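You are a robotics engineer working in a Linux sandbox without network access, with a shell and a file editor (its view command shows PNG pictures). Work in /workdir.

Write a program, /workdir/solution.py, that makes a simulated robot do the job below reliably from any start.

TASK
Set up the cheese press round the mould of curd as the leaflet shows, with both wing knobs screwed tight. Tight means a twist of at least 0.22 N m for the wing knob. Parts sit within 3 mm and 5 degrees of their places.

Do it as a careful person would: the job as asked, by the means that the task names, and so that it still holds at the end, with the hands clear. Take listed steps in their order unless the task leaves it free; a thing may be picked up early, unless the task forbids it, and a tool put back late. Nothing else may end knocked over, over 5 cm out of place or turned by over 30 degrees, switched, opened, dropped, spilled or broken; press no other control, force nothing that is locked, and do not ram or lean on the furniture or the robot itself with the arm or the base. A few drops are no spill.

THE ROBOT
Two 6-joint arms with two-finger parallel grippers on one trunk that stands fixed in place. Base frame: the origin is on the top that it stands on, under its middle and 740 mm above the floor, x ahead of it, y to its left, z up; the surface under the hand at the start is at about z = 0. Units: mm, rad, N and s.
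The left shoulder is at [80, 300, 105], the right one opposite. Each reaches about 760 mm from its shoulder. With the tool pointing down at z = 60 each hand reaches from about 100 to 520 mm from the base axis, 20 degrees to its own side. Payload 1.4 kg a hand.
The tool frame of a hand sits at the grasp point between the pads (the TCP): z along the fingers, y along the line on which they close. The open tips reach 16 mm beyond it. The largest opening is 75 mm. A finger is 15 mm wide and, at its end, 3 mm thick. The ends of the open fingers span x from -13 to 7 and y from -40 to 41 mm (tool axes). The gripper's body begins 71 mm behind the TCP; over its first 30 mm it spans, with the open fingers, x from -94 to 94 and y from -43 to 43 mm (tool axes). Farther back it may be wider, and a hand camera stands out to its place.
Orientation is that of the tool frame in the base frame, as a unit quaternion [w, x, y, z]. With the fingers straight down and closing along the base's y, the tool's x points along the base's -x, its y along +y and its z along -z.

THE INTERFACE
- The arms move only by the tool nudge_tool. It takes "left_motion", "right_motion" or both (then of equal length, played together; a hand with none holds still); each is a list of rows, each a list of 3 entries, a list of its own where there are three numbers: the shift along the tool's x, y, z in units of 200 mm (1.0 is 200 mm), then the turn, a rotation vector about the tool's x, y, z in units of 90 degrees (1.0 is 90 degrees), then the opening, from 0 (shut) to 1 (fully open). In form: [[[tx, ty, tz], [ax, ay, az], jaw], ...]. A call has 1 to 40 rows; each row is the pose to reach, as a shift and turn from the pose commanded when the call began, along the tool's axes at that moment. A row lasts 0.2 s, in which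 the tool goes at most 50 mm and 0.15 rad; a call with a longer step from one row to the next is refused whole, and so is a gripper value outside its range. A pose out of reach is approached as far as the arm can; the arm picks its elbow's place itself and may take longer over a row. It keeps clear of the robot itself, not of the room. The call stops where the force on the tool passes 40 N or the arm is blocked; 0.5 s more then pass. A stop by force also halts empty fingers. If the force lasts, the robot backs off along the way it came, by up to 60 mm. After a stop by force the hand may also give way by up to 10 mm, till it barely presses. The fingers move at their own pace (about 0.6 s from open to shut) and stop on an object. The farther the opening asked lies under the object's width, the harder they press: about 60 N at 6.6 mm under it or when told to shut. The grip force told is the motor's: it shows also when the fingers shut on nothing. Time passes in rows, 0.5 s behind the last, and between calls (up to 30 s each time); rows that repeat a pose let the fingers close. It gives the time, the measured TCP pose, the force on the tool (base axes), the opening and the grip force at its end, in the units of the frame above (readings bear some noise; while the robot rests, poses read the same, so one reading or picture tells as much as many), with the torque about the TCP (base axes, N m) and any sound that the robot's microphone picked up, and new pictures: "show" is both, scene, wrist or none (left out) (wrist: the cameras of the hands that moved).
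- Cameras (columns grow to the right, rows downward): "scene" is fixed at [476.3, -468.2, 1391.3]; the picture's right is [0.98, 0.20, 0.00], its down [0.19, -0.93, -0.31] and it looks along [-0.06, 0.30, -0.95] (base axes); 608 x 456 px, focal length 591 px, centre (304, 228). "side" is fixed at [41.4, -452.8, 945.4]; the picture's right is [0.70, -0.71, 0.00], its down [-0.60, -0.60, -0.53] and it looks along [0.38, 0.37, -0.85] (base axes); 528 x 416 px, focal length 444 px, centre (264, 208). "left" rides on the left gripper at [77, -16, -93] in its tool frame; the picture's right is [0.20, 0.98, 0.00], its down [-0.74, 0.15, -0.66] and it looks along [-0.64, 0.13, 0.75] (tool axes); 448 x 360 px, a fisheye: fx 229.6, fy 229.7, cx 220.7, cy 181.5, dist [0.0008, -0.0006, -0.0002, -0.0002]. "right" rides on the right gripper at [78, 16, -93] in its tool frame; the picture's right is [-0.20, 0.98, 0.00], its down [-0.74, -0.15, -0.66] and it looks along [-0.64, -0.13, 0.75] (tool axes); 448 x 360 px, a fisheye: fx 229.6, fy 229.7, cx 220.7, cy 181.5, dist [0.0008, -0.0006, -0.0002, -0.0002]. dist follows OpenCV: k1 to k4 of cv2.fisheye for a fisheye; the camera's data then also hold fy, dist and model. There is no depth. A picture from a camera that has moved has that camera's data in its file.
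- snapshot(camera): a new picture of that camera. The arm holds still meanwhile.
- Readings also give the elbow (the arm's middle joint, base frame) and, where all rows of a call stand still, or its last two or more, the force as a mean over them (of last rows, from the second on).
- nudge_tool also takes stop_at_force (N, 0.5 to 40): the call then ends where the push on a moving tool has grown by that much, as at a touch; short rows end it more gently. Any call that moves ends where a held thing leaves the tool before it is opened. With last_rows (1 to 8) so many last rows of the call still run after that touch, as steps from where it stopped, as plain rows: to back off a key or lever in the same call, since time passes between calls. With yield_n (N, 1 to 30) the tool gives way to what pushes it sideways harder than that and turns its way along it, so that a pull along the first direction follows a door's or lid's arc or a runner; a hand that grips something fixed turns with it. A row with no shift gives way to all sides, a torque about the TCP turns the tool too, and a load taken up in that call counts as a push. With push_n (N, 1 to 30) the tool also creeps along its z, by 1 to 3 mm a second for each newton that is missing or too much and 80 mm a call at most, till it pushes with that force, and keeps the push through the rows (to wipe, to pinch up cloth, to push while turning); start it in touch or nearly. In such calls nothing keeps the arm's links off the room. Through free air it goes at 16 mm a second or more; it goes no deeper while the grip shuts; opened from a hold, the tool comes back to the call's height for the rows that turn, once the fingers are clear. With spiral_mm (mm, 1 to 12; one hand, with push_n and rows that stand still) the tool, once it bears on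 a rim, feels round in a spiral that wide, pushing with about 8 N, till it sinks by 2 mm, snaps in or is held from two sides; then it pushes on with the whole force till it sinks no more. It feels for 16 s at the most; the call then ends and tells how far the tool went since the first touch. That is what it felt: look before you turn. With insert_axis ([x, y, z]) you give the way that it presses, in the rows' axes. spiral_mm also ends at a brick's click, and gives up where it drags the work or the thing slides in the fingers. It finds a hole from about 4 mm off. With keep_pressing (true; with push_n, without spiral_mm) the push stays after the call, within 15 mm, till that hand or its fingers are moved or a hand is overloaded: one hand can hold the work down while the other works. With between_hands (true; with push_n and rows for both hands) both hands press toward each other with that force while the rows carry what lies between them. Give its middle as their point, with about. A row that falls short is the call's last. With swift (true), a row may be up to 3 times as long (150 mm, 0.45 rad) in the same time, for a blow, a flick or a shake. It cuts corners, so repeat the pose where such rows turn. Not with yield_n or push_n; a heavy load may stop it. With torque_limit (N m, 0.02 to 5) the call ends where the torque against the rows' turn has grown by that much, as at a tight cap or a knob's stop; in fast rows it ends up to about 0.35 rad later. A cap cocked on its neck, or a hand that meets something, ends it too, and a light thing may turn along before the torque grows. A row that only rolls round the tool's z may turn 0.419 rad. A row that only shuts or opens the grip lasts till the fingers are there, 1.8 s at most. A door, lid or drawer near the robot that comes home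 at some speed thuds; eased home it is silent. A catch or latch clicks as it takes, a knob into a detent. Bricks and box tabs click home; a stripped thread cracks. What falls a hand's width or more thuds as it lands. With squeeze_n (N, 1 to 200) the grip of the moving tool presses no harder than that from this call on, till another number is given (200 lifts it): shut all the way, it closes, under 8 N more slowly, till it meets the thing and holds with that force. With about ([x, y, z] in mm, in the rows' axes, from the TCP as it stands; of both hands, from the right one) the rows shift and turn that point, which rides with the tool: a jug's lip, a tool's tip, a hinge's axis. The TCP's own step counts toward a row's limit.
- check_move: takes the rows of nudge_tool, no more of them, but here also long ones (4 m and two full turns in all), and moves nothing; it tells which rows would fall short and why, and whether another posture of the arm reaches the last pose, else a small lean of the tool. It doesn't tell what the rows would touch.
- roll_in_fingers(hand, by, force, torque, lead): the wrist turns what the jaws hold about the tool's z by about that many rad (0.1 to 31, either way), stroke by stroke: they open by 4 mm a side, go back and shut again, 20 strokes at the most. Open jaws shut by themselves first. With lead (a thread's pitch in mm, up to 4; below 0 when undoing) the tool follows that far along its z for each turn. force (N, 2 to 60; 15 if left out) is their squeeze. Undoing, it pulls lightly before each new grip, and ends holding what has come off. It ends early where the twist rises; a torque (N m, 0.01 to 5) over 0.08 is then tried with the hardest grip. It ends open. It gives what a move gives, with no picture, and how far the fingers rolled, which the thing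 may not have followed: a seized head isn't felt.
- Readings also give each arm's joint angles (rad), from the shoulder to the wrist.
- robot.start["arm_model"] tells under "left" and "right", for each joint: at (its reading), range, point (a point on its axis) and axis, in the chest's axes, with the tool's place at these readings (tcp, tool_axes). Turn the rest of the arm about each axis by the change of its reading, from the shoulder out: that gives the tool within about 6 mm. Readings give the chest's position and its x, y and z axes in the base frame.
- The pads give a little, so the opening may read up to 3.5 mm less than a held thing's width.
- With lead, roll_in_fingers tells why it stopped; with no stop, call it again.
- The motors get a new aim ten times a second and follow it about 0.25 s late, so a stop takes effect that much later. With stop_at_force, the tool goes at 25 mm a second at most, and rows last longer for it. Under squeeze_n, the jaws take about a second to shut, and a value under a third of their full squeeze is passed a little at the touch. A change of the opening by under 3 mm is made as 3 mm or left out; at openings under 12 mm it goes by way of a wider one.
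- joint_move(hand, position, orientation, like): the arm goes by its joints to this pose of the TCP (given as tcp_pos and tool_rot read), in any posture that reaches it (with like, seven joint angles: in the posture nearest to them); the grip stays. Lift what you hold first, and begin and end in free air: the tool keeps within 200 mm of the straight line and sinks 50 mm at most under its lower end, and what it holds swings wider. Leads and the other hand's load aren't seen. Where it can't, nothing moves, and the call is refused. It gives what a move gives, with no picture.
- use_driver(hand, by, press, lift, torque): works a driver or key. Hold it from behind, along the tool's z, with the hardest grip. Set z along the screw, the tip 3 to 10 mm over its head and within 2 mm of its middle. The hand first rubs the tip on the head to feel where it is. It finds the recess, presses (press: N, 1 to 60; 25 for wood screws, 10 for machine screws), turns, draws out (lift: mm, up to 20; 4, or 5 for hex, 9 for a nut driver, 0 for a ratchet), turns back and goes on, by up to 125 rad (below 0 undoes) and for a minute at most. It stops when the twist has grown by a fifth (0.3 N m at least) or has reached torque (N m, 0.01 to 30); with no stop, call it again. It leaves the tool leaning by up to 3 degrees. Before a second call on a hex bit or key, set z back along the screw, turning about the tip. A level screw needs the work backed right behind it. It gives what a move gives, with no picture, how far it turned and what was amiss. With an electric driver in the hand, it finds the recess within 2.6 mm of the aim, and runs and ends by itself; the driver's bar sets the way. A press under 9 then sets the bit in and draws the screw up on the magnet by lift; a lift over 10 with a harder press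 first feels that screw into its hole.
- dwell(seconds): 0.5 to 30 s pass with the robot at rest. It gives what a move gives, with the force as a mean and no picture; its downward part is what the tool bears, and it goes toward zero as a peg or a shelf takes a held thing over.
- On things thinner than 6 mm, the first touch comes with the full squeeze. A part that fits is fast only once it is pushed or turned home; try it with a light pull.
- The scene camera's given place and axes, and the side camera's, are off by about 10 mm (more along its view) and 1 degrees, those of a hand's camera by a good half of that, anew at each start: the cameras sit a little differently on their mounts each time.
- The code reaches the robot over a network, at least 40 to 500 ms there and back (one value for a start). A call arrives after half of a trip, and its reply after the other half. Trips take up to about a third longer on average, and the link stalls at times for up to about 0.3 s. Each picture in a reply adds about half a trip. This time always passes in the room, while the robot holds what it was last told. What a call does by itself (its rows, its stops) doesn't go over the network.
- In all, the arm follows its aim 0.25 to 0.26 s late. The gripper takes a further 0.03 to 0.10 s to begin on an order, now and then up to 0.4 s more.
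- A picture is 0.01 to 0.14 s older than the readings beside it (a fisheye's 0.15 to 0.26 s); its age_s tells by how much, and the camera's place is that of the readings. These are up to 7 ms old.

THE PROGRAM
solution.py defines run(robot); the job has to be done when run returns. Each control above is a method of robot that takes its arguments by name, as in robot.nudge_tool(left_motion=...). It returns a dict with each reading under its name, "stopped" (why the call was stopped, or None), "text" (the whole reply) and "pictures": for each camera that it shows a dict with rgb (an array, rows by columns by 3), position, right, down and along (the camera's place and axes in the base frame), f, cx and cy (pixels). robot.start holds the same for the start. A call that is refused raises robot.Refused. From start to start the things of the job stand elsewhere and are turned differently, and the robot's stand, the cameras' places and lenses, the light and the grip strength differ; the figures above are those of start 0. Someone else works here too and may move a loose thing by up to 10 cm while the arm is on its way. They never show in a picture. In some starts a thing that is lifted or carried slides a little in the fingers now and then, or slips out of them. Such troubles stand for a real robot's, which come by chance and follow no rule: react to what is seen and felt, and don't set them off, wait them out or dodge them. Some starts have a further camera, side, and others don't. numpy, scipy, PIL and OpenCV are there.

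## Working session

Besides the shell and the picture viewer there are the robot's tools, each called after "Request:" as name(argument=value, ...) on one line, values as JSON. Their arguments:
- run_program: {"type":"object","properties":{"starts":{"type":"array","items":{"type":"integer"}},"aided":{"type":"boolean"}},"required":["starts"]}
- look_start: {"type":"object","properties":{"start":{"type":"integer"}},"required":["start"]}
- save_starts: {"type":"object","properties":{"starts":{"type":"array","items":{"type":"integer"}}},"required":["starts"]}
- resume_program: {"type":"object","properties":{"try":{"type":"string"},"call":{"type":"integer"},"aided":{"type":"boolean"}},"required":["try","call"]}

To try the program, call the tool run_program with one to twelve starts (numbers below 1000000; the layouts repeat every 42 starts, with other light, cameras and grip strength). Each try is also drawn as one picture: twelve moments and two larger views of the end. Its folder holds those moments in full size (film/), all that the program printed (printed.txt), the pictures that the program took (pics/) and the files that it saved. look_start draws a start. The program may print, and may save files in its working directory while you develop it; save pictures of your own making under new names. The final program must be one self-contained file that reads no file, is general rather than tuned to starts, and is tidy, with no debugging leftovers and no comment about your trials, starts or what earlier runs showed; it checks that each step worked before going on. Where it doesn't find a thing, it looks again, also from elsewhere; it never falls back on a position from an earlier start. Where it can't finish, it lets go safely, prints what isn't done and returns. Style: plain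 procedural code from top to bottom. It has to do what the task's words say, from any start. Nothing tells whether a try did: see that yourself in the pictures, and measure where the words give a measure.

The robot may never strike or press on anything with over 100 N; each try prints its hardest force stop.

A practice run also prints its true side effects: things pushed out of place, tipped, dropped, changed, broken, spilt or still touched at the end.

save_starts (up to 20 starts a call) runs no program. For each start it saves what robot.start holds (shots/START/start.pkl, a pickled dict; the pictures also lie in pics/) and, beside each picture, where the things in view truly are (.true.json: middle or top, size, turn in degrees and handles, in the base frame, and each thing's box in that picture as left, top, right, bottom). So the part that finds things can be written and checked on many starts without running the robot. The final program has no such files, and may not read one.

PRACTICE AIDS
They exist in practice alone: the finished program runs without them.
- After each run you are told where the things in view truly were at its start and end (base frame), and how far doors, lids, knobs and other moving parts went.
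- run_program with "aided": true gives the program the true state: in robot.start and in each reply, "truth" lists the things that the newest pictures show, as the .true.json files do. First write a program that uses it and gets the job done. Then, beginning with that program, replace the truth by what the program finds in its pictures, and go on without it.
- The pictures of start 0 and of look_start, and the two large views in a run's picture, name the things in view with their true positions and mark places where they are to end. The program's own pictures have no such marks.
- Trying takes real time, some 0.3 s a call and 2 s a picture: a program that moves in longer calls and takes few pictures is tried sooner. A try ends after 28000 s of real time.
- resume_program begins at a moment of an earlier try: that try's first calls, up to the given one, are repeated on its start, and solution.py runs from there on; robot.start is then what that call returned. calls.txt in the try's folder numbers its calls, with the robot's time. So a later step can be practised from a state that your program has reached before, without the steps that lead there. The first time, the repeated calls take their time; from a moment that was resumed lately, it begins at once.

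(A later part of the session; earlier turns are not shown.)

```bash
cd /workdir && cat src/h_look.py src/y_run.py
```

```text
# ---------------------------------------------------------------- looking

SEEN = 0.3


def take_view(camera):
    picture = link.robot.snapshot(camera=camera)["pictures"][camera]
    if camera + " camera" not in frames:
        left, _, right = np.linalg.svd(np.array([picture["right"], picture["down"], picture["along"]]).T)
        put(camera + " camera", pose(left @ right, picture["position"]), (12, 20, 1.2 * DEG, 1.2 * DEG))
    view = make_view(camera + " camera", picture)
    view.witness = (camera, link.reply["clock"]) if camera in SIDE else camera
    view.picture = picture  #D
    return view


def doubt(name):
    """The standard error of a thing's own place."""
    block = frames[name].block
    return np.sqrt(belief.cov[block[:3], block[:3]].max())


def shaken(name, mm):
    """Allows for a thing having shifted by about that much on what it stands on."""
    shape = MODELS[frames[name].kind]
    upright = abs(world(name)[2, 2]) > 0.9
    loosen(name, mm, 0.1 * mm, 0.0, 0.0 if frames[name].kind in ROUND and upright else min(mm / shape.radius, 0.2))


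def rest_at(name, T, mm, parent=None, height=0.3, lean=0.2 * DEG):
    """Takes a thing to stand at the pose T, give or take so many mm."""
    put(name, T, (0, height, lean, 0), parent, kind_of(name))
    shaken(name, mm)


def slid(name, mm):
    """Allows for a held thing having slid between the pads, mostly up or down, and swivelled."""
    frame = frames[name]
    swivel = min(mm * 1.2 * DEG, 8 * DEG)
    back = inv(frame.T)
    shifts = back[:3, :3] @ np.column_stack([np.diag([0.3, 0.2, 0.3]), world(frame.parent)[2, :3] * [1, 0, 1]]) * mm
    turn = np.vstack([np.cross(back[:3, 3], back[:3, :3].T).T, back[:3, :3]])
    ways = np.hstack([np.vstack([shifts, np.zeros((3, 4))]), turn * [0.4 * swivel, swivel, 0.4 * swivel]])
    if frame.kind in ROUND:
        ways[5] = 0
    belief.cov[np.ix_(frame.block, frame.block)] += ways @ ways.T


def shown(view, name):
    """Whether enough of a thing is in the view to judge it."""
    shape = MODELS[frames[name].kind]
    size = shape.radius * view.f / norm(middle_of(name) - world(view.camera)[:3, 3])
    return size > 5 and len(outline(view, name).points) > max(12, 1.0 * min(size, 60))


def match_among(view, name, guesses):
    """Fits a thing from the likeliest of several poses, of which the first is favoured, and keeps the best fit."""
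    frame, rated = frames[name], []
    for k, T in enumerate(guesses):
        frame.T = inv(world(frame.parent)) @ T
        edges = outline(view, name, 1.5)
        if len(edges.points) >= 6:
            pixels, normals, _, weights = linearise(edges)
            rated.append((map_scores(view, pixels, normals, weights) + (k == 0), k))
    frame.T = inv(world(frame.parent)) @ guesses[0]
    before, best = remember(), (0.0, remember())
    for _, k in sorted(rated, reverse=True)[:5]:
        frame.T = inv(world(frame.parent)) @ guesses[k]
        best = max(best, (match(view, [name]) + 0.04 * (k == 0), remember()), key=lambda item: item[0])
        restore(before)
    restore(best[1])


def match_together(view, names):
    """Fits a view to these things, leaving out those that don't agree with it, and returns the others."""
    before = remember()
    match(view, names)
    good = [name for name in names if agreement(outline(view, name)) >= SEEN]
    if len(good) < len(names):
        restore(before)
        match(view, good)
    return good


def line_up(view, camera, names):
    """Fits a view to the things in it; if many don't agree, tries again, allowing for a larger error of the camera."""
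    before = remember()
    good = match_together(view, names)
    if len(good) < 0.7 * len(names):
        first = remember()
        restore(before)
        if camera in SIDE:
            lose_posture(camera, 5)
        else:
            loosen(view.camera, 8, 12, 0.8 * DEG, 0.8 * DEG)
        again = match_together(view, names)
        note("  lined up anew", len(good), len(again), "of", len(names))  #D
        if len(again) > max(len(good), 1) or ("base" in again and "base" not in good):
            return again
        restore(first)
    return good


def look(camera, *wanted, guesses=None):
    """Takes a picture and corrects the filter by it. Returns how well each thing that should show agrees with it.
    `guesses` are motions, in the room's axes, that the first wanted thing may have made."""
    view = link.view = take_view(camera)
    unsure = wanted[0] if guesses is not None else None
    if unsure:
        guesses = inv(world(frames[unsure].parent)) @ guesses @ world(unsure)
    eye = world(view.camera)[:3, 3]
    for name in things():
        shaken(name, 0.1)
    if camera in SIDE and arms[camera].gap > 30 and not arms[camera].held and doubt(view.camera) > 0.35:
        match(view, fingers(camera), SEEN)
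    held = [arm.held for arm in arms.values() if arm.held]
    if camera in SIDE and arms[camera].held:
        match(view, [arms[camera].held], SEEN)
    around = sorted(things(), key=lambda name: norm(middle_of(name) - eye) - 2 * MODELS[frames[name].kind].radius)
    around = [name for name in around if name != "leaflet" and shown(view, name)]
    around = [name for k, name in enumerate(around) if k < 9 or name in wanted]
    around = [name for name in around if name != unsure]
    known = line_up(view, camera, [name for name in around if doubt(name) < 1.6] or around)
    for name in around:
        if name not in known or doubt(name) > 1:
            match(view, [name], SEEN + 0.05)
    if unsure:
        match_among(view, unsure, world(frames[unsure].parent) @ guesses)
        around.append(unsure)
    for hand in SIDE:
        if hand != camera and norm(world(hand)[:3, 3] - eye) < 420:
            match(view, fingers(hand) + [name for name in held if name == arms[hand].held and kind_of(name) != "knob"], SEEN)
    found = {name: agreement(outline(view, name)) for name in around + [name for name in held if shown(view, name)]}
    trace_view(view, found, wanted)  #D
    return found


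def sight(hand, name):
    if look(hand, name).get(name, 0) < SEEN:
        raise Setback(f"the {name} isn't where it was")


PARKED = {hand: pose(rz(65 * DEG * side), arm_foot(hand)) @ pose(ry(-20 * DEG) @ DOWN, (230, 0, 240)) for hand, side in SIDE.items()}


def park(hand):
    if way_length(world(hand), PARKED[hand]) > 40:
        travel(hand, PARKED[hand])


def room_beside(hand, qs, other_poses):
    """The clearance of these joint readings, with the other tool where it is and at each of the given poses."""
    other, balls = arms[OTHER[hand]], carried_balls(hand, 75)
    room, now = clearance(hand, qs, balls, limit=60), other.q
    for T in other_poses:
        other.q = joints_for(OTHER[hand], T)
        locate_hand(OTHER[hand])
        room = np.minimum(room, clearance(hand, qs, balls[:1], things(), limit=60))
    other.q = now
    locate_hand(OTHER[hand])
    return room


def viewpoints(hand, points, distance, steepness, across=None, other_poses=()):
    """Tool poses from which the hand's camera sees the points, the best first: near to the given distance and
    steepness, and if possible square to the direction `across`."""
    random, n, target = np.random.default_rng(2), 4000, np.mean(points, 0)
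    bearing = heading(target - arm_foot(hand)) + random.uniform(-1.7, 1.7, n)
    steep, far = np.clip(steepness + random.normal(size=n) * 0.3, 0.1, 1.5), distance * np.exp(random.uniform(-0.1, 0.8, n))
    ray = np.column_stack([np.cos(bearing) * np.cos(steep), np.sin(bearing) * np.cos(steep), -np.sin(steep)])
    angles = np.column_stack([bearing + np.pi / 2, np.pi / 2 + steep, random.normal(size=n) * 0.6, -random.uniform(15, 27, n) * DEG])
    R = Rotation.from_euler("ZXZ", angles[:, :3]).as_matrix() @ Rotation.from_euler("x", angles[:, 3:]).as_matrix()
    T = np.tile(np.eye(4), (n, 1, 1))
    T[:, :3, :3], T[:, :3, 3] = R, target - ray * far[:, None]
    T = T @ inv(frames[hand + " camera"].T)
    qs = joints_for(hand, T)
    cost = 2 * np.log(far / distance) + (steep - steepness) ** 2 + 0.15 * angles[:, 2] ** 2
    if across is not None:
        cost += 2.5 * (np.cos(bearing - heading(across))) ** 2
    best = [k for k in np.argsort(cost) if joint_room(qs[k]) > 0.12 and T[k, 2, 3] > 70 and abs(T[k, 2, 1]) < 0.85][:150]
    best = [k for k, room in zip(best, room_beside(hand, qs[best], other_poses) if best else []) if room > 32][:40]
    own = [hand] + fingers(hand)
    for k in best:
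        cost[k] += 4 * hidden(target - ray[k] * far[k], np.array(points), own, [OTHER[hand]]).mean()
    return [T[k] for k in sorted(best, key=lambda k: cost[k])]


def go_and_see(hand, points, distance, steepness, across=None, other_poses=()):
    """Takes the hand to where its camera sees the points; tells whether there is such a place."""
    for T in viewpoints(hand, points, distance, steepness, across, other_poses)[:3]:
        try:
            travel(hand, T, 75)
            return True
        except Setback:
            continue
    return False


def go_to_see(points, distance, steepness, across=None):
    """Takes the handier hand to where its camera sees the points and returns it, or None if neither gets there."""
    for hand in sorted(SIDE, key=lambda hand: norm(np.mean(points, 0) - arm_foot(hand))):
        park(OTHER[hand])
        if go_and_see(hand, points, distance, steepness, across):
            return hand
    return None


# ---------------------------------------------------------------- searching

PATROL = np.array([(x, y, 0.0) for x in (380, 200, 560) for y in (0, 250, -250, 480, -480)])


def find_leaflet(view):
    """Fits the leaflet by itself, as its few long edges could mislead the filter, and keeps the best fit of all views."""
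    leaflet = frames["leaflet"]
    fits = [(link.leaflet_fit, world("leaflet"), leaflet.parent)]
    for _, _, T in sightings(view, "leaflet")[:6]:
        rating = try_pose(view, "leaflet", T) * colour_fit(view, "leaflet")[1]
        fits.append((rating, world("leaflet"), None if view.fisheye else view.camera))
    link.leaflet_fit, T, parent = max(fits, key=lambda fit: fit[0])
    put("leaflet", T, (0, 0, 0, 0), parent, "leaflet" if link.leaflet_fit > 0.15 else None)


def find_rest(view):
    """Seeks the bars' rest, which they mostly hide, to either side under the metal bar."""
    bar, fits = world("metal_bar"), []
    for side in (-33, 33):
        put("rest", pose(rz(heading(bar[:3, 0])), (*bar[:2, 3], 0)) @ shift(0, side, 0), (2, 0.3, 0, 1 * DEG), None, "rest")
        before = remember()
        fits.append((match(view, ["rest"]), world("rest")))
        restore(before)
    fit, T = max(fits, key=lambda item: item[0])
    note("rest", [round(f, 2) for f, _ in fits])  #D
    if fit > 0.45:
        rest_at("rest", T, 3)
    else:
        forget("rest")


def search(camera, names):
    """Checks these things against a new picture, forgets those that it belies, and seeks those that are missing."""
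    seen = look(camera, *names)
    for name in set(names) & set(seen):
        colour, in_sight = colour_fit(link.view, name)
        ray, witnesses = apply(inv(world(link.view.camera)), middle_of(name)), frames[name].witnesses
        fair = in_sight > 0.7 and (camera not in SIDE or (norm(ray) < 400 and angle_between(ray, UP) < 40 * DEG))
        if in_sight > 0.4 and seen[name] * colour > 0.9 * LIKELY.get(kind_of(name), 0.45):
            witnesses.add(link.view.witness)
        elif fair and seen[name] * colour < (0.28 if len(witnesses) < 2 else 0.12):
            note("  forgot", name, round(seen[name], 2), round(colour, 2), round(in_sight, 2))  #D
            forget(name)
    discover(link.view, [name for name in names if name not in things() and name != "leaflet"])
    if "leaflet" in names:
        find_leaflet(link.view)
    if "metal_bar" in names and "metal_bar" in things() and "rest" not in things() and shown(link.view, "metal_bar"):
        find_rest(link.view)
    note("search", camera, "unsure", [n for n in names if len(frames[n].witnesses) == 1], "missing", [n for n in names if n not in things()]); trace_view(link.view, {}, ())  #D


def find(names):
    """Seeks things with every camera, then from close by, till each has been seen from two places."""
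    for camera in link.cameras + list(SIDE):
        search(camera, names)
    for hand in SIDE:
        park(hand)
    for camera in link.cameras:
        search(camera, names)
    visited = []
    for _ in range(len(names) + len(PATROL) + 3):
        known = things()
        places = [middle_of(name) for name in names if name in known and len(frames[name].witnesses) < 2 and name != "leaflet"]
        places += [middle_of(part) for stand, part in (("rest", "metal_bar"), ("board", "washer 1")) if part in names and part in known and stand not in known]
        if set(names) - set(known) - {"board"}:
            places += list(PATROL)
        places = [place for place in places if all(norm(place - other) > 50 for other in visited)]
        if not places:
            break
        visited.append(places[0])
        hand = go_to_see(places[:1], 250, 1.2)
        if hand:
            search(hand, names)


def find_press():
    """Looks from above whether the press still stands where it did, and follows it if it doesn't."""
    for camera in link.cameras:
        shaken("base", 3)
        if look(camera, "base").get("base", 1) < SEEN:
            loosen("base", 40, 0, 0, 8 * DEG)
            match(link.view, [name for name in things() if "base" in chain(name)], SEEN)


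def aim_spout(view, reach):
    """Turns the dish by up to so many degrees, till its spout fits a view. Tells whether the view shows that well enough."""
    sides = SPOUT.edges[(SPOUT.edges[:, 1] < -62) & (np.abs(SPOUT.edges[:, 4]) > 0.9)]
    angles = np.arange(-reach, reach, 0.2) * DEG
    T = inv(world(view.camera)) @ world("dish") @ np.array([pose(rz(angle)) for angle in angles])
    pixels = project(view, carry(T, sides))
    normals = (project(view, carry(T, sides[:, :3] + sides[:, 3:6])) - pixels)[..., ::-1] * [1, -1]
    spots = project(view, carry(T, np.array([(x, y, 17.7) for y in (-68, -71, -74, -86) for x in (-6, -2, 2, 6)])))
    colour = cv2.remap(colour_map(view, "dish"), spots.astype(np.float32), None, cv2.INTER_LINEAR) @ np.repeat([1, 1, 1, -2.5], 4) / 12
    values = maximum_filter1d(map_values(view, pixels, normals), 5, axis=0)
    scores = np.sqrt(np.prod([np.maximum(values[:, sides[:, 0] * side > 0].mean(1), 0) for side in (-1, 1)], 0))
    best = (scores * (0.3 + colour)).argmax()
    weights = np.maximum(scores - 0.8 * scores[best], 0) * (np.abs(angles - angles[best]) < 3 * DEG) + 1e-9
    askance = abs(unit(apply(T[best], SPOUT.middle)) @ T[best, :3, 0])
    view.spout = (scores[best], askance, weights @ angles / weights.sum() / DEG, colour[best]); note("spout", np.array(view.spout))  #D
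    if scores[best] < 0.47 or colour[best] < 0.25 or askance > 0.55:
        return False
    frames["dish"].T = frames["dish"].T @ pose(rz(weights @ angles / weights.sum()))
    return True


def see_spout():
    """Looks down on the dish from close by, to learn which way its spout points."""
    for steepness in (1.4, 1.1, 1.5):
        hand = go_to_see(apply(world("dish"), turns(8)[:, :3, 0] * 70 + 20 * UP), 260 - 50 * steepness, steepness)
        if hand:
            shaken("dish", 1)
            sight(hand, "dish")
            if (frames["dish"].parent and aim_spout(link.view, 20)) or aim_spout(link.view, 180):
                return
    raise Setback("the dish's spout isn't seen")


# ---------------------------------------------------------------- the job

PARTS = ["dish", "mould", "follower", "block", "wooden_bar", "spring 1", "spring 2", "metal_bar", "washer 1", "washer 2", "knob 1", "knob 2", "pin"]


def seat_of(name):
    kind, x = kind_of(name), ROD_X if name.endswith("1") else -ROD_X
    if kind == "dish":
        return make_seat(kind, "base", RING_TOP, "base", PLATE_TOP)
    if kind == "mould":
        return make_seat(kind, "dish", 10, "dish", DISH_FLOOR)
    if kind == "follower":
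        return make_seat(kind, "mould", HEIGHT["mould"], "mould", CURD_TOP, drops=(0, 4, 8))
    if kind == "block":
        return make_seat(kind, "follower", HEIGHT["follower"], "follower", FOLLOWER_BOSS)
    if kind == "wooden_bar":
        return make_seat(kind, "base", ROD_TOP, "block", HEIGHT["block"], drops=(0, 4, 12, 25, 40))
    if kind == "spring":
        return make_seat(kind, "base", ROD_TOP, "wooden_bar", HEIGHT["wooden_bar"], x, drops=(0, 10, 25, 40))
    if kind == "metal_bar":
        return make_seat(kind, "base", ROD_TOP, "spring 1", HEIGHT["spring"], drops=(0, 6, 12))
    if kind == "washer":
        return make_seat(kind, "base", ROD_TOP, "metal_bar", HEIGHT["metal_bar"], x, drops=(4, 8, 12))
    if kind == "knob":
        return make_seat(kind, "base", ROD_TOP, "base", ROD_TOP - 2.3, x)
    return make_seat(kind, "metal_bar", HEIGHT["metal_bar"], "wooden_bar", HEIGHT["wooden_bar"], drops=(0, 10, 20))


def release(hand):
    """Empties a hand: a part is left in its seat if it is in, and else set aside."""
    arm, name = arms[hand], arms[hand].held
    if arm.jaw > 0.1:
        return
    set_jaws(hand, 0)
    if name and not holds(hand):
        arm.held = None
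        forget(name)
    elif name and not on_guide(name, seat_of(name)):
        return put_aside(hand)
    let_go(hand, min(arm.gap + 18, 75), "base")


def recover(name):
    """After a setback: empties the hands, and looks afresh where the press and the part are."""
    for hand, arm in arms.items():
        arm.mishaps.append(world(hand))
        lose_posture(hand)
    if "base" in things():
        find_press()
    for hand in SIDE:
        release(hand)
    if name in PARTS and on_guide(name, seat_of(name)):
        loosen(name, 1, 1, 0, 0 if spins(name) else 30 * DEG * (kind_of(name) == "knob"))
        see_from_side(name, seat_of(name))
    elif name in PARTS:
        frames[name].witnesses.clear()
        if name in things():
            shaken(name, 5)
        find([name])


def survey(_):
    find(["base", "leaflet", "board", *PARTS])
    dev_survey()  #D
    if "base" not in things():
        raise Setback("the base of the press isn't found")
    link.base_goal = handier_base()


def set_base(_):
    """Draws the base within reach if need be, and takes the farther rod to be the first."""
    if link.base_goal is not None:
        draw_base_near(link.base_goal)
    if norm(rod_feet(world("base"))).argmax() == 0:
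        rest_at("base", world("base") @ pose(rz(np.pi)), 2)


def fit(name):
    """Puts a part in its place; a knob is screwed down to its washer."""
    if name not in things():
        raise Setback(f"the {name} isn't found")
    seat, seen = seat_of(name), True
    if kind_of(name) == "knob":
        if not on_guide(name, seat):
            start_thread(fetch(name, seat), name, seat)
            dev_step("turn " + name)  #D
        return screw_down(name, False)
    if not on_guide(name, seat):
        hand = fetch(name, seat)
        seen = set_home(hand, name, seat, *lower_into(hand, name, seat, feel_in))
    make_sure(name, seat, seen)


def tighten(name):
    if not on_guide(name, seat_of(name)):
        fit(name)
    screw_down(name, True)


STEPS = ([(survey, "parts"), (set_base, "base")] + [(fit, name) for name in PARTS[:-1]]
         + [(tighten, "knob 2"), (tighten, "knob 1"), (fit, "pin")])


def persist(step, name):
    """Does a step, putting things to rights after each setback, and tells whether it has worked."""
    for arm in arms.values():
        arm.mishaps.clear()
    for attempt in range(8):
        try:
            if attempt:
                recover(name)
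            step(name)
            return True
        except Exception as why:
            print(f"{step.__name__} {name}: {why}")
            dev_setback(why)  #D
    return False


def stand_clear():
    for action, hand in itertools.product((release, park), SIDE):
        try:
            action(hand)
        except Setback as why:
            print(why)


def run(robot):
    link.robot, link.reply = robot, robot.start
    link.cameras = [camera for camera in robot.start["pictures"] if camera not in SIDE]
    for hand in SIDE:
        add_hand(hand, read_joints(robot.start, hand), robot.start[hand + "_finger_gap"])
    for name in ["base", "leaflet", "board", *PARTS]:
        forget(name)
    todo = list(STEPS)
    dev_start(robot, todo)  #D
    while todo and persist(*todo[0]):
        dev_truth(todo[0][1])  #D
        todo.pop(0)
        dev_step(todo and f"{todo[0][0].__name__} {todo[0][1]}", todo)  #D
    stand_clear()
    print("Not done: " + ", ".join(f"{step.__name__} {name}" for step, name in todo) if todo else "The press is set up.")
```

```bash
cd /workdir && cat src/i_grasp.py src/e_hand.py
```

```text
# ---------------------------------------------------------------- grasps

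WEIGHT = dict(dish=1.0, mould=3.0, follower=0.8, block=0.4, wooden_bar=0.9, metal_bar=1.6, spring=0.2, washer=0.0, knob=0.15, pin=0.1)
LIFT = dict(pin=40.0)
SPREAD = 18.0


def grasp(point, depth, tilt, width, turn=0, roll=0, cost=0.0):
    """The tool's pose on a part, with angles in degrees: the pads' middle line meets the point `depth` from the tips."""
    R = rz(turn * DEG) @ rx(roll * DEG) @ ry(-tilt * DEG) @ DOWN
    return Record(T=pose(R, np.array(point, float) - R @ [-0.42 * depth, 0, 16 - 0.9 * depth]), width=width,
                  cost=cost + 0.3 * (abs(tilt * DEG) - 0.3) ** 2)


def bar_grasps(width, height, reach):
    """Grasps of a bar by its edges, deep or shallow, and by its faces."""
    places, tilts = range(-60, 61, 12), [*range(-30, 30, 15), *range(28, 80, 6)]
    return ([grasp((x, 0, z), depth, t, width, cost=(x / reach) ** 2 + extra) for x in places for t in tilts
             for z, depth, extra in ((max(height - 5.5, 5), 7.5, 0), (height - 2.5, 6, 1))]
            + [grasp((x, side * (width / 2 - 9), height / 2), 10, t, height, 0, -90 * side, (x / 90) ** 2)
               for x in places for t in range(-30, 46, 15) for side in (1, -1)])


STEEP, SLANTED = (-15, 0, 10, 20, 28, 35, 42, 48), (0, 10, 20, 28, 35, 42, 46, 50, 54, 60, 66, 72, 80, 90, 105, 120)
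GRASPS = dict(
    dish=[grasp(rz(a * DEG) @ (3 * np.tan((t - 20) * DEG), side * 58, 17), 5, t, 3, a) for t in STEEP for side in (1, -1)
          for a in range(0, 360, 15) if abs(wrap(a - 90 * (1 + side), 360)) > 40],
    mould=[grasp((8 * np.tan((t - 20) * DEG), side * 43, 63), 8, t, 4.5) for t in STEEP for side in (1, -1)],
    follower=[grasp((0, 0, z), 8, t, 42.5, cost=0.05 * (z - 28)) for t in STEEP + (54,) for z in (28, 32)],
    block=[grasp((0, 0, 16), 8, t, 56) for t in STEEP + (54,)],
    wooden_bar=bar_grasps(32, HEIGHT["wooden_bar"], 45)
    + [grasp((x, 0, 9.1), 7, t, 36.8, 0, roll, 4 + (x / 60) ** 2) for x in range(-60, 61, 24) for t in range(-15, 61, 15) for roll in (29.6, -29.6)],
    metal_bar=bar_grasps(29, HEIGHT["metal_bar"], 35),
    spring=[grasp((0, 0, 25), depth, t, 21, cost=0.06 * (9 - depth)) for t in SLANTED for depth in (9, 5)] + [grasp((0, 0, 19), 8, 17, 38, 0, 90, 0.5)],
    washer=[grasp((0, 0, 2.3), 5, t, 26.5) for t in SLANTED[:12]],
    knob=[grasp((0, 0, 17), depth, t, 48, 90, cost=0.08 * (8 - depth)) for t in SLANTED + (-60, -75, -90, -105, -120) for depth in (8, 4.5)]
    + [grasp((0, 0, 15), 4.5, t * side, 48, 90) for t in (135, 150, 165, 179) for side in (1, -1)]
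    + [grasp((x, 0, 11.6), 6, t, 23, 0, roll, 1) for t in range(-15, 46, 15) for roll in (90, -90) for x in (-8, 8)],
    pin=[grasp((0, 0, 76), 7, t, 17) for t in SLANTED],
)
for dish_grasp in GRASPS["dish"]:
    sight_line = SPOUT.middle - apply(dish_grasp.T, np.array([77.0, 0, -93]))
    dish_grasp.cost += 1.5 * unit(sight_line)[0] ** 2 + 0.5 * (apply(inv(dish_grasp.T), SPOUT.middle)[0] < -25)
SYMMETRY = dict(dish=turns(1), mould=turns(24), follower=turns(24), block=turns(24), wooden_bar=turns(2), metal_bar=turns(2),
                spring=np.concatenate([turns(24), shift(0, 0, HEIGHT["spring"]) @ pose(rx(np.pi)) @ turns(24)]), washer=turns(24),
                knob=turns(2), pin=turns(24))


def opening_for(width):
    return min(width + (SPREAD if width > 4 else 14), 75)


def unrolled(kind, T):
    """The pose by which a part is taken: for a knob that has rolled on to a wing tip, the one with its wings level."""
    return T @ pose(rz(-np.arctan(T[2, 0] / T[2, 1]))) if kind == "knob" and abs(T[2, 1]) > 0.7 else T


def strain(hand, tools, widths, spread, ignore=(), extra=(), bold=False):
    """A cost for each series of tool poses (shape n, k, 4, 4) by how near it comes to things and to the joints' ends."""
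    qs = joints_for(hand, tools)
    room = joint_room(qs).min(1)
    within = (room > (0.0 if bold else 0.05)) & (tools[:, 0, 2, 3] > 5)
    tight = 0.1 / np.maximum(room, 0.03)
    cost = np.where(within, tight + 0.5 * tight ** 3 + 0.12 * ((qs[:, 0, 4] - np.pi / 2) ** 2 + qs[:, 0, 5] ** 2), np.inf)
    for T in arms[hand].mishaps:
        cost += 3 * np.exp(-(norm(tools[:, 0, :3, 3] - T[:3, 3]) / 60) ** 2 - ((tools[:, 0, :3, :3] - T[:3, :3]) ** 2).sum((1, 2)) / 0.25)
    for width in set(widths):
        good = np.flatnonzero(within & (widths == width))
        if len(good):
            balls = wary_balls(hand, opening_for(width) + spread)
            near = clearance(hand, qs[good].reshape(-1, 6), balls, ignore, extra, False, 12).reshape(len(good), -1).min(1)
            cost[good] += np.where(near > (-2 if bold else 1), 3 / np.maximum(near, 1) + 3 * np.maximum(1 - near, 0), np.inf)
    return cost


def pick_costs(hand, name, where, bold=False):
    """For each grasp of a part that lies at `where`: the cost of taking it so, and the best of the part's symmetries."""
    kind = frames[name].kind
    grasps, symmetry = GRASPS[kind], SYMMETRY[kind]
    at = (unrolled(kind, where) @ symmetry[None] @ np.array([g.T for g in grasps])[:, None]).reshape(-1, 4, 4)
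    widths = np.repeat([g.width for g in grasps], len(symmetry))
    costs = 6 * at[:, 2, 1] ** 2 * (kind in ROUND)
    good = (costs < 1) & (at[:, 2, 2] < 0.2) & (joint_room(joints_for(hand, shift(0, 0, LIFT.get(kind, 30)) @ at)) > 0.04)
    if kind == "spring":
        good &= np.tile((where @ symmetry)[:, 2, 2] > -0.5, len(grasps))
    tools = np.stack([at[good] @ shift(0, 0, -back) for back in (0, 22, 60)], 1)
    costs[good] += strain(hand, tools, widths[good], 0, [name], [(kind, where)], bold)
    costs = np.where(good, costs, np.inf).reshape(len(grasps), -1)
    return costs.min(1), costs.argmin(1)


def place_costs(hand, name, seat, held_at, widths, bold=False):
    """For each tool pose on the part: the cost of putting the part in its seat so, the best way round, and the drop."""
    parts = np.array([seat_pose(seat, way) for way in seat.ways])
    at, widths = (parts[None] @ held_at[:, None]).reshape(-1, 4, 4), np.repeat(widths, len(parts))
    rise = seat.entry() - seat.height()
    costs = strain(hand, np.stack([shift(0, 0, rise + up) @ at for up in (0, 20)], 1), widths, -10, [name], bold=bold)
    costs += np.tile(seat.way_costs, len(held_at))
    drops, lowest = np.zeros(len(at)), np.full(len(at), np.inf)
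    for drop in seat.drops:
        todo = np.flatnonzero(np.isfinite(costs) & (lowest > 0.8 + 0.05 * drop))
        low = shift(0, 0, drop) @ at[todo]
        tools = np.stack([low, shift(0, 0, (rise - drop) / 2) @ low, low @ shift(0, 0, -20), low @ shift(0, 0, -45)], 1)
        cost = strain(hand, tools, widths[todo], -6, [name], bold=bold) + 0.05 * drop
        better = todo[cost < lowest[todo]]
        lowest[better], drops[better] = cost[cost < lowest[todo]], drop
    costs, drops = (costs + lowest).reshape(len(held_at), -1) / 2, drops.reshape(len(held_at), -1)
    return costs.min(1), costs.argmin(1), drops[np.arange(len(held_at)), costs.argmin(1)]


def free_spots(name):
    """Places on the top, the handiest first, where a part could be set down clear of everything."""
    grid = np.array([(x, y, 5.0) for x in range(170, 480, 25) for y in range(-450, 451, 25)])
    room = np.min([solid_distance(solid, grid) for solid in FIXTURES], 0)
    for other in set(things()) - {name}:
        for solid in MODELS[frames[other].kind].solids:
            room = np.minimum(room, np.min([solid_distance(solid, apply(inv(world(other)), grid + UP * z)) for z in (0, 12)], 0))
    room -= MODELS[frames[name].kind].radius
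    cost = np.where(room > 20, norm(grid[:, :2] - (250, 0)) / 300 - np.minimum(room, 90) / 60, np.inf)
    spots = []
    while np.isfinite(cost.min()) and len(spots) < 7:
        spots.append(grid[cost.argmin(), :2])
        cost[norm(grid[:, :2] - spots[-1]) < 90] = np.inf
    return spots


def stopovers(name):
    """Batches of poses in which a part may be set down to be taken anew, high on the press or on the top."""
    kind = frames[name].kind
    support = dict(wooden_bar="block", spring="wooden_bar", metal_bar="wooden_bar").get(kind)

    def on_press(places):
        top = pose(rz(heading(world("base")[:3, 0])), apply(world(support), MODELS[support].middle * [1, 1, 2]))
        return [top @ pose(rz(angle * DEG), (x, 0, 0)) for angle, x in places if (ROD_X - abs(x)) * np.sin(angle * DEG) > 36]

    if support:
        yield on_press([(90, 0)] if kind == "spring" else [(angle, 0) for angle in (25, 40, 55, 125, 140, 155)])
    for count, spot in enumerate(free_spots(name)):
        if count == 3 and kind.endswith("bar"):
            yield on_press(itertools.product(range(32, 150, 13), (0, -35, 35) if kind == "metal_bar" else (0,)))
        yield [shift(*spot, 0) @ turn @ rest for rest in RESTING[kind] for turn in turns(1 if kind in ROUND and rest[2, 2] > 0.9 else 8)
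               if kind != "pin" or rest[2, 2] < 0.9]


def plan_grasp(name):
    """Chooses the hand and the grasp that take a part where it is."""
    kind, plans = kind_of(name), []
    for hand in SIDE:
        costs, symmetries = pick_costs(hand, name, world(name), True)
        k = (costs + [g.cost for g in GRASPS[kind]]).argmin()
        plans.append(Record(hand=hand, grasp=GRASPS[kind][k], symmetry=SYMMETRY[kind][symmetries[k]], cost=costs[k]))
    return min(plans, key=lambda plan: plan.cost)


def plan_transfer(name, seat, bold=False):
    """Chooses the hand and the grasp that take a part to its seat, or else to a spot from where other grasps will."""
    kind, hands = frames[name].kind, list(SIDE)
    grasps = GRASPS[kind]
    own, widths, tools = np.array([g.cost for g in grasps]), np.array([g.width for g in grasps]), np.array([g.T for g in grasps])
    seating = np.concatenate([place_costs(hand, name, seat, tools, widths, bold)[0] + own for hand in hands])
    stops, costs, symmetries = [], [], []
    for count, batch in enumerate(itertools.chain([[world(name)]], stopovers(name))):
        for where in batch:
            found = [pick_costs(hand, name, where, bold) for hand in hands]
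            stops.append(where)
            costs.append(np.concatenate([cost for cost, _ in found]))
            symmetries.append(np.concatenate([symmetry for _, symmetry in found]))
        table = np.array(costs)
        onward = np.tile(seating, (len(stops) + 1, 1))
        for _ in range(4):
            to_go = (table + onward.min(0)).min(1)
            onward[1:] = 0.5 * table + np.tile(own, 2) + 2 + to_go[:, None]
            onward[1] = np.inf
        stop, choice = divmod((table[0] + onward).argmin(), len(seating))
        cost = table[0, choice] + onward[stop, choice]
        if cost < 4.5 + 2 * min(count, 1) + 0.7 * count or np.isinf(table[0].min()):
            break
    if cost > 25 and not bold:
        return plan_transfer(name, seat, True)
    return Record(hand=hands[choice // len(grasps)], grasp=grasps[choice % len(grasps)], symmetry=SYMMETRY[kind][symmetries[0][choice]],
                  cost=cost, pick_cost=table[0, choice] if np.isfinite(cost) else table[0].min(),
                  spot=stops[stop - 1] @ SYMMETRY[kind][symmetries[stop - 1][choice]] if stop else None)


def plan_shove(name):
    """Chooses a hand, its pose with shut fingers behind a part, and a push that takes the part to where it can be gripped."""
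    kind, where, plans = kind_of(name), world(name), []
    rim, middle = thing_balls(kind, where), middle_of(name)
    others = [(MODELS[frames[other].kind].solids, world(other)) for other in things() if other != name]
    tips = np.array([grasp((0, 0, 0), 1, tilt, 0, turn, roll).T for tilt in (-20, 0, 20, 35, 48) for turn in range(0, 360, 30) for roll in (0, -20, 20)])
    for way in turns(16)[:, :3, 0] if apply(where, MODELS[kind].corners)[:, 2].min() < 4 else ():
        lane = rim[norm(np.cross(rim[:, :3] - middle, way)[:, 2:]) < 16]
        start = shift(*(middle + way * (((lane[:, :3] - middle) @ way - lane[:, 3]).min() - 11))[:2], 5)
        room = least_distances(rim[:, :3] + way * np.array([0, 25, 50])[:, None, None], rim[:, 3], others, 10)
        beyond = min(pick_costs(hand, name, shift(*50 * way) @ where)[0].min() for hand in SIDE) if room.min() > min(room[0], 5) - 2 else np.inf
        for hand in SIDE if np.isfinite(beyond) else ():
            tools = np.stack([shift(*step) @ start @ tips for step in (0 * UP, 40 * UP, 30 * way, 60 * way, 60 * way + 40 * UP)], 1)
            costs = strain(hand, tools[:, :2], np.zeros(len(tips)), -14, bold=True) + strain(hand, tools[:, 2:], np.zeros(len(tips)), -14, [name], bold=True)
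            costs += 2 * np.abs(tools[:, 0, :3, 0] @ way)
            plans.append(Record(hand=hand, tool=tools[costs.argmin(), 0], way=way, cost=costs.min() + beyond))
    return min(plans, key=lambda plan: plan.cost, default=Record(cost=np.inf))


# ---------------------------------------------------------------- the hands in the filter
# An arm's errors are six joint offsets, a shift of its foot, and a small twist of the tool that changes with posture.

CAMERA_MOUNT = {"left": pose(rot([-0.5991, -0.4877, 1.304]), (77.5, -16.0, -93.5)),
                "right": pose(rot([-0.5151, -0.6324, 1.6898]), (77.5, 16.0, -93.5))}
POSTURE_SIGMAS = np.r_[[2.0] * 3, [0.4 * DEG] * 3]
ARM_SIGMAS = np.r_[[1.6 * DEG] * 6, 6, 6, 5, POSTURE_SIGMAS]
arms = {}


def add_hand(hand, q, gap):
    arms[hand] = Record(q=q, command=q, errors=np.zeros(15), gain=None, bias=np.zeros(6), jaw=1.0, held=None, weight=0.0, mishaps=[])
    frames[hand] = Record(kind="palm", parent=None, T=None, block=new_block(ARM_SIGMAS), arm=arms[hand])
    locate_hand(hand)
    put(hand + " camera", world(hand) @ CAMERA_MOUNT[hand], (5, 5, 0.5 * DEG, 0.5 * DEG), hand)
    for name in fingers(hand):
        frames[name] = Record(kind="finger_" + name[-1], parent=hand, T=None, block=np.zeros(0, int), arm=None)
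    set_gap(hand, gap)


def fingers(hand):
    return [hand + " finger a", hand + " finger b"]


def set_gap(hand, gap):
    arms[hand].gap = gap
    for name, side in zip(fingers(hand), (1, -1)):
        frames[name].T = shift(0, side * (gap / 2 if gap > 0.4 else -1.15), 0)


def posture_twist(hand):
    return pose(rot(arms[hand].errors[12:]), arms[hand].errors[9:12])


def true_pose(hand, q):
    """Where the tool really is at these joint readings."""
    errors = arms[hand].errors
    return shift(*errors[6:9]) @ fk(hand, q + errors[:6]) @ posture_twist(hand)


def joints_for(hand, T):
    """The joint readings at which the tool really is at T."""
    errors = arms[hand].errors
    return ik(hand, shift(*-errors[6:9]) @ T @ inv(posture_twist(hand))) - errors[:6]


def locate_hand(hand):
    arm = arms[hand]
    frames[hand].T = true_pose(hand, arm.q)
    arm.gain = np.hstack([arm_jacobian(hand, arm.q + arm.errors[:6]), np.eye(6)[:, :3] @ frames[hand].T[:3, :3].T, np.eye(6)])


def lose_posture(hand, times=1.5):
    """Allows for the tool being less well placed than was thought."""
    block = frames[hand].block[9:]
    belief.cov[block, block] += (times * POSTURE_SIGMAS) ** 2


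def hand_moved(hand, q):
    """Takes a new joint reading; what was known of the posture's twist fades with the way gone."""
    arm, block = arms[hand], frames[hand].block[9:]
    way = norm(q - arm.q)
    keep = np.exp(-way / 1.2 - 0.02 * min(way / (2 * DEG), 1))
    belief.cov[block, :] *= keep
    belief.cov[:, block] *= keep
    belief.cov[block, block] += (1 - keep ** 2) * POSTURE_SIGMAS ** 2
    arm.q, arm.errors = q, arm.errors * np.r_[np.ones(9), np.full(6, keep)]
    locate_hand(hand)


# ---------------------------------------------------------------- the arms as balls, and how far they are from things

def finger_balls():
    balls = []
    for z in (14.6, 11, 7, 2, -4, -11, -19, -28, -38, -50):
        front, back, inner, outer = (np.interp(-z, -FINGER[:, 0], FINGER[:, k]) for k in range(1, 5))
        r = (outer - inner) / 2
        balls += [(x, inner + r, z, r) for x in np.linspace(front - r, back + r, int((front - back - 2 * r) / max(3.5, 1.2 * r)) + 2)]
    return np.array(balls)


FINGER_BALLS = finger_balls()
BODY_BALLS = np.array([(x, y, -73, 15) for x in np.linspace(-85, -7, 6) for y in np.linspace(-34, 34, 5)]
                      + [(-44, 0, z, 34) for z in (-108, -135)] + [(-78, y, -95, 22) for y in (-10, 10)])
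CAMERA_BALLS = np.array([(84, -18, -104, 22)] + [(-10 + 80 * t, -16 * t, -120 + 12 * t, 10) for t in np.linspace(0, 1, 8)])
LINK_BALLS = np.array([  # the link, the share of the way along it, the offset to its outer side, the radius
    (0, 0.1, 0, 45), (0, 0.4, 0, 42), (0, 0.7, 0, 42), (1, 0, 0, 50), (1, 0.08, 48, 46), (1, 0.26, 43, 43), (1, 0.43, 33, 42), (1, 0.6, 23, 42),
    (1, 0.78, 13, 44), (2, 0, 0, 48), (2, 0.4, 40, 42), (2, 1, 64, 40), (2, 0.5, 0, 44), (2, 1, 0, 42)])
FIXTURES = model(tube(56, 0, 90), tube(44, 80, 220, x=-25), box((770, 1200), (-2000, 2000), (0, 2000)),
                 *[piece for y in (-300, 300) for piece in (box((20, 100), (y - 118, y + 118), (0, 48)), tube(74, 0, 135, x=60, y=y))]).solids


def hand_balls(hand, gap):
    """Rows of centre and radius in the tool frame."""
    opened = FINGER_BALLS + [0, gap / 2, 0, 0]
    return np.vstack([opened, opened * [1, -1, 1, 1], BODY_BALLS, CAMERA_BALLS * [1, SIDE[hand], 1, 1]])


def wary_balls(hand, gap):
    """The hand's balls, swollen the more the farther they are from the fingertips."""
    balls = hand_balls(hand, gap)
    balls[:, 3] += np.clip(-0.05 * balls[:, 2], 0, 4)
    return balls


def link_balls(hand, q):
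    """Centres and radii of the balls that cover an arm's links."""
    errors, k = arms[hand].errors, LINK_BALLS[:, 0].astype(int)
    joints = np.stack(arm_points(hand, q + errors[:6])[:4], -2)
    along = np.diff(joints, axis=-2)
    outer = unit(np.cross(along, np.cross(along[..., :1, :], along[..., 1:2, :])))
    return (joints[..., k, :] + LINK_BALLS[:, 1:2] * along[..., k, :] + LINK_BALLS[:, 2:3] * outer[..., k, :] + errors[6:9]), LINK_BALLS[:, 3]


def thing_balls(kind, T):
    edges = MODELS[kind].edges
    edges = edges[::max(3, len(edges) // 120)]
    return np.column_stack([apply(T, edges[:, :3]), np.abs(edges[:, 6]) * (np.abs(edges[:, 6]) < 5)])


def carried_balls(hand, gap=None):
    held = arms[hand].held
    balls = hand_balls(hand, arms[hand].gap if gap is None else gap)
    return balls if held is None else np.vstack([balls, thing_balls(frames[held].kind, frames[held].T)])


def hidden_by_links(eye, ray, length, hands):
    covered = np.zeros(len(ray), bool)
    for hand in set(hands) & set(arms):
        centres, radii = link_balls(hand, arms[hand].q)
        centres, radii = np.vstack([centres, apply(world(hand), CAMERA_BALLS[:, :3] * [1, SIDE[hand], 1])]) - eye, np.r_[radii, CAMERA_BALLS[:, 3] - 2]
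        if norm(centres[len(LINK_BALLS)]) < 40:
            centres, radii = centres[:-14], radii[:-14]
        along = np.clip(ray @ centres.T, 0, length[:, None])
        covered |= (norm(centres - ray[:, None] * along[..., None]) < radii).any(1)
    return covered


def things():
    """The names of the things that are known and are not in a hand."""
    return [name for name, frame in frames.items() if frame.kind and not set(chain(name)) & set(SIDE)]


def least_distances(points, radii, obstacles, limit):
    """For each row of balls the least distance, up to a limit, from obstacles given as solids and their pose."""
    least = np.full(len(points), float(limit))
    rows, radii = np.repeat(np.arange(len(points)), len(radii)), np.tile(radii, len(points))
    points = points.reshape(-1, 3).astype(np.float32)
    x, y, z = points.T.copy()
    z -= radii
    for solids, where in obstacles:
        corners = apply(where, np.vstack([solid.corners for solid in solids]))
        low, high = corners.min(0) - limit, corners.max(0) + limit
        near = np.flatnonzero(z < high[2])
        near = near[(x[near] + radii[near] > low[0]) & (x[near] - radii[near] < high[0])]
        near = near[(y[near] + radii[near] > low[1]) & (y[near] - radii[near] < high[1])]
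        if len(near):
            local = apply(inv(where), points[near])
            np.minimum.at(least, rows[near], np.min([solid_distance(solid, local) for solid in solids], 0) - radii[near])
    return least


def carry(T, balls):
    return balls[:, :3] @ np.swapaxes(T[..., :3, :3], -1, -2) + T[..., None, :3, 3]


def clearance(hand, qs, balls, ignore=(), extra=(), other_arm=True, limit=40.0):
    """For rows of joint readings: the least distance of the arm, and of these balls in its tool frame, from everything.
    The robot keeps clear of its own body by its readings, so that is judged both by them and by the true pose."""
    T = true_pose(hand, qs)
    links, link_radii = link_balls(hand, qs)
    points, radii = np.concatenate([carry(T, balls), links[:, 3:]], 1), np.r_[balls[:, 3], link_radii[3:]]
    fixtures = [([solid], np.eye(4)) for solid in FIXTURES]
    loose = [(frames[name].kind, world(name)) for name in things() if name not in ignore] + list(extra)
    least = least_distances(points, radii, fixtures + [(MODELS[kind].solids, where) for kind, where in loose], limit)
    least = np.minimum(least, (points[..., 2] - radii).min(1))
    near = T[:, 0, 3] < 290
    least[near] = np.minimum(least[near], least_distances(carry(fk(hand, qs[near]), balls), balls[:, 3] - 3, fixtures, limit))
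    mine, my_radii = coarse_balls(hand, T, links, link_radii)
    least = np.minimum(least, (norm(mine[:, len(link_radii) - 1:, None] - links[:, None, :3]) - my_radii[len(link_radii) - 1:, None] - 45).min((1, 2)) + 15)
    if other_arm:
        other = OTHER[hand]
        theirs, their_radii = coarse_balls(other, world(other), *link_balls(other, arms[other].q))
        least = np.minimum(least, (norm(mine[:, :, None] - theirs) - my_radii[:, None] - their_radii).min((1, 2)) - 10)
    return least


def coarse_balls(hand, T, links, link_radii):
    balls = np.array([(-44, 0, -120, 45), (-44, 0, -65, 78), (-8, 0, -12, 48), (84, -18 * SIDE[hand], -104, 25), (35, -8 * SIDE[hand], -112, 25)], float)
    if arms[hand].held:
        shape, where = MODELS[frames[arms[hand].held].kind], frames[arms[hand].held].T
        balls = np.vstack([balls, [(*apply(where, shape.middle + [x, 0, 0]), min(shape.radius, 60)) for x in np.array([-0.7, 0, 0.7]) * shape.radius * (shape.radius > 100)]])
    return np.concatenate([links, carry(T, balls)], -2), np.r_[link_radii, balls[:, 3]]
```

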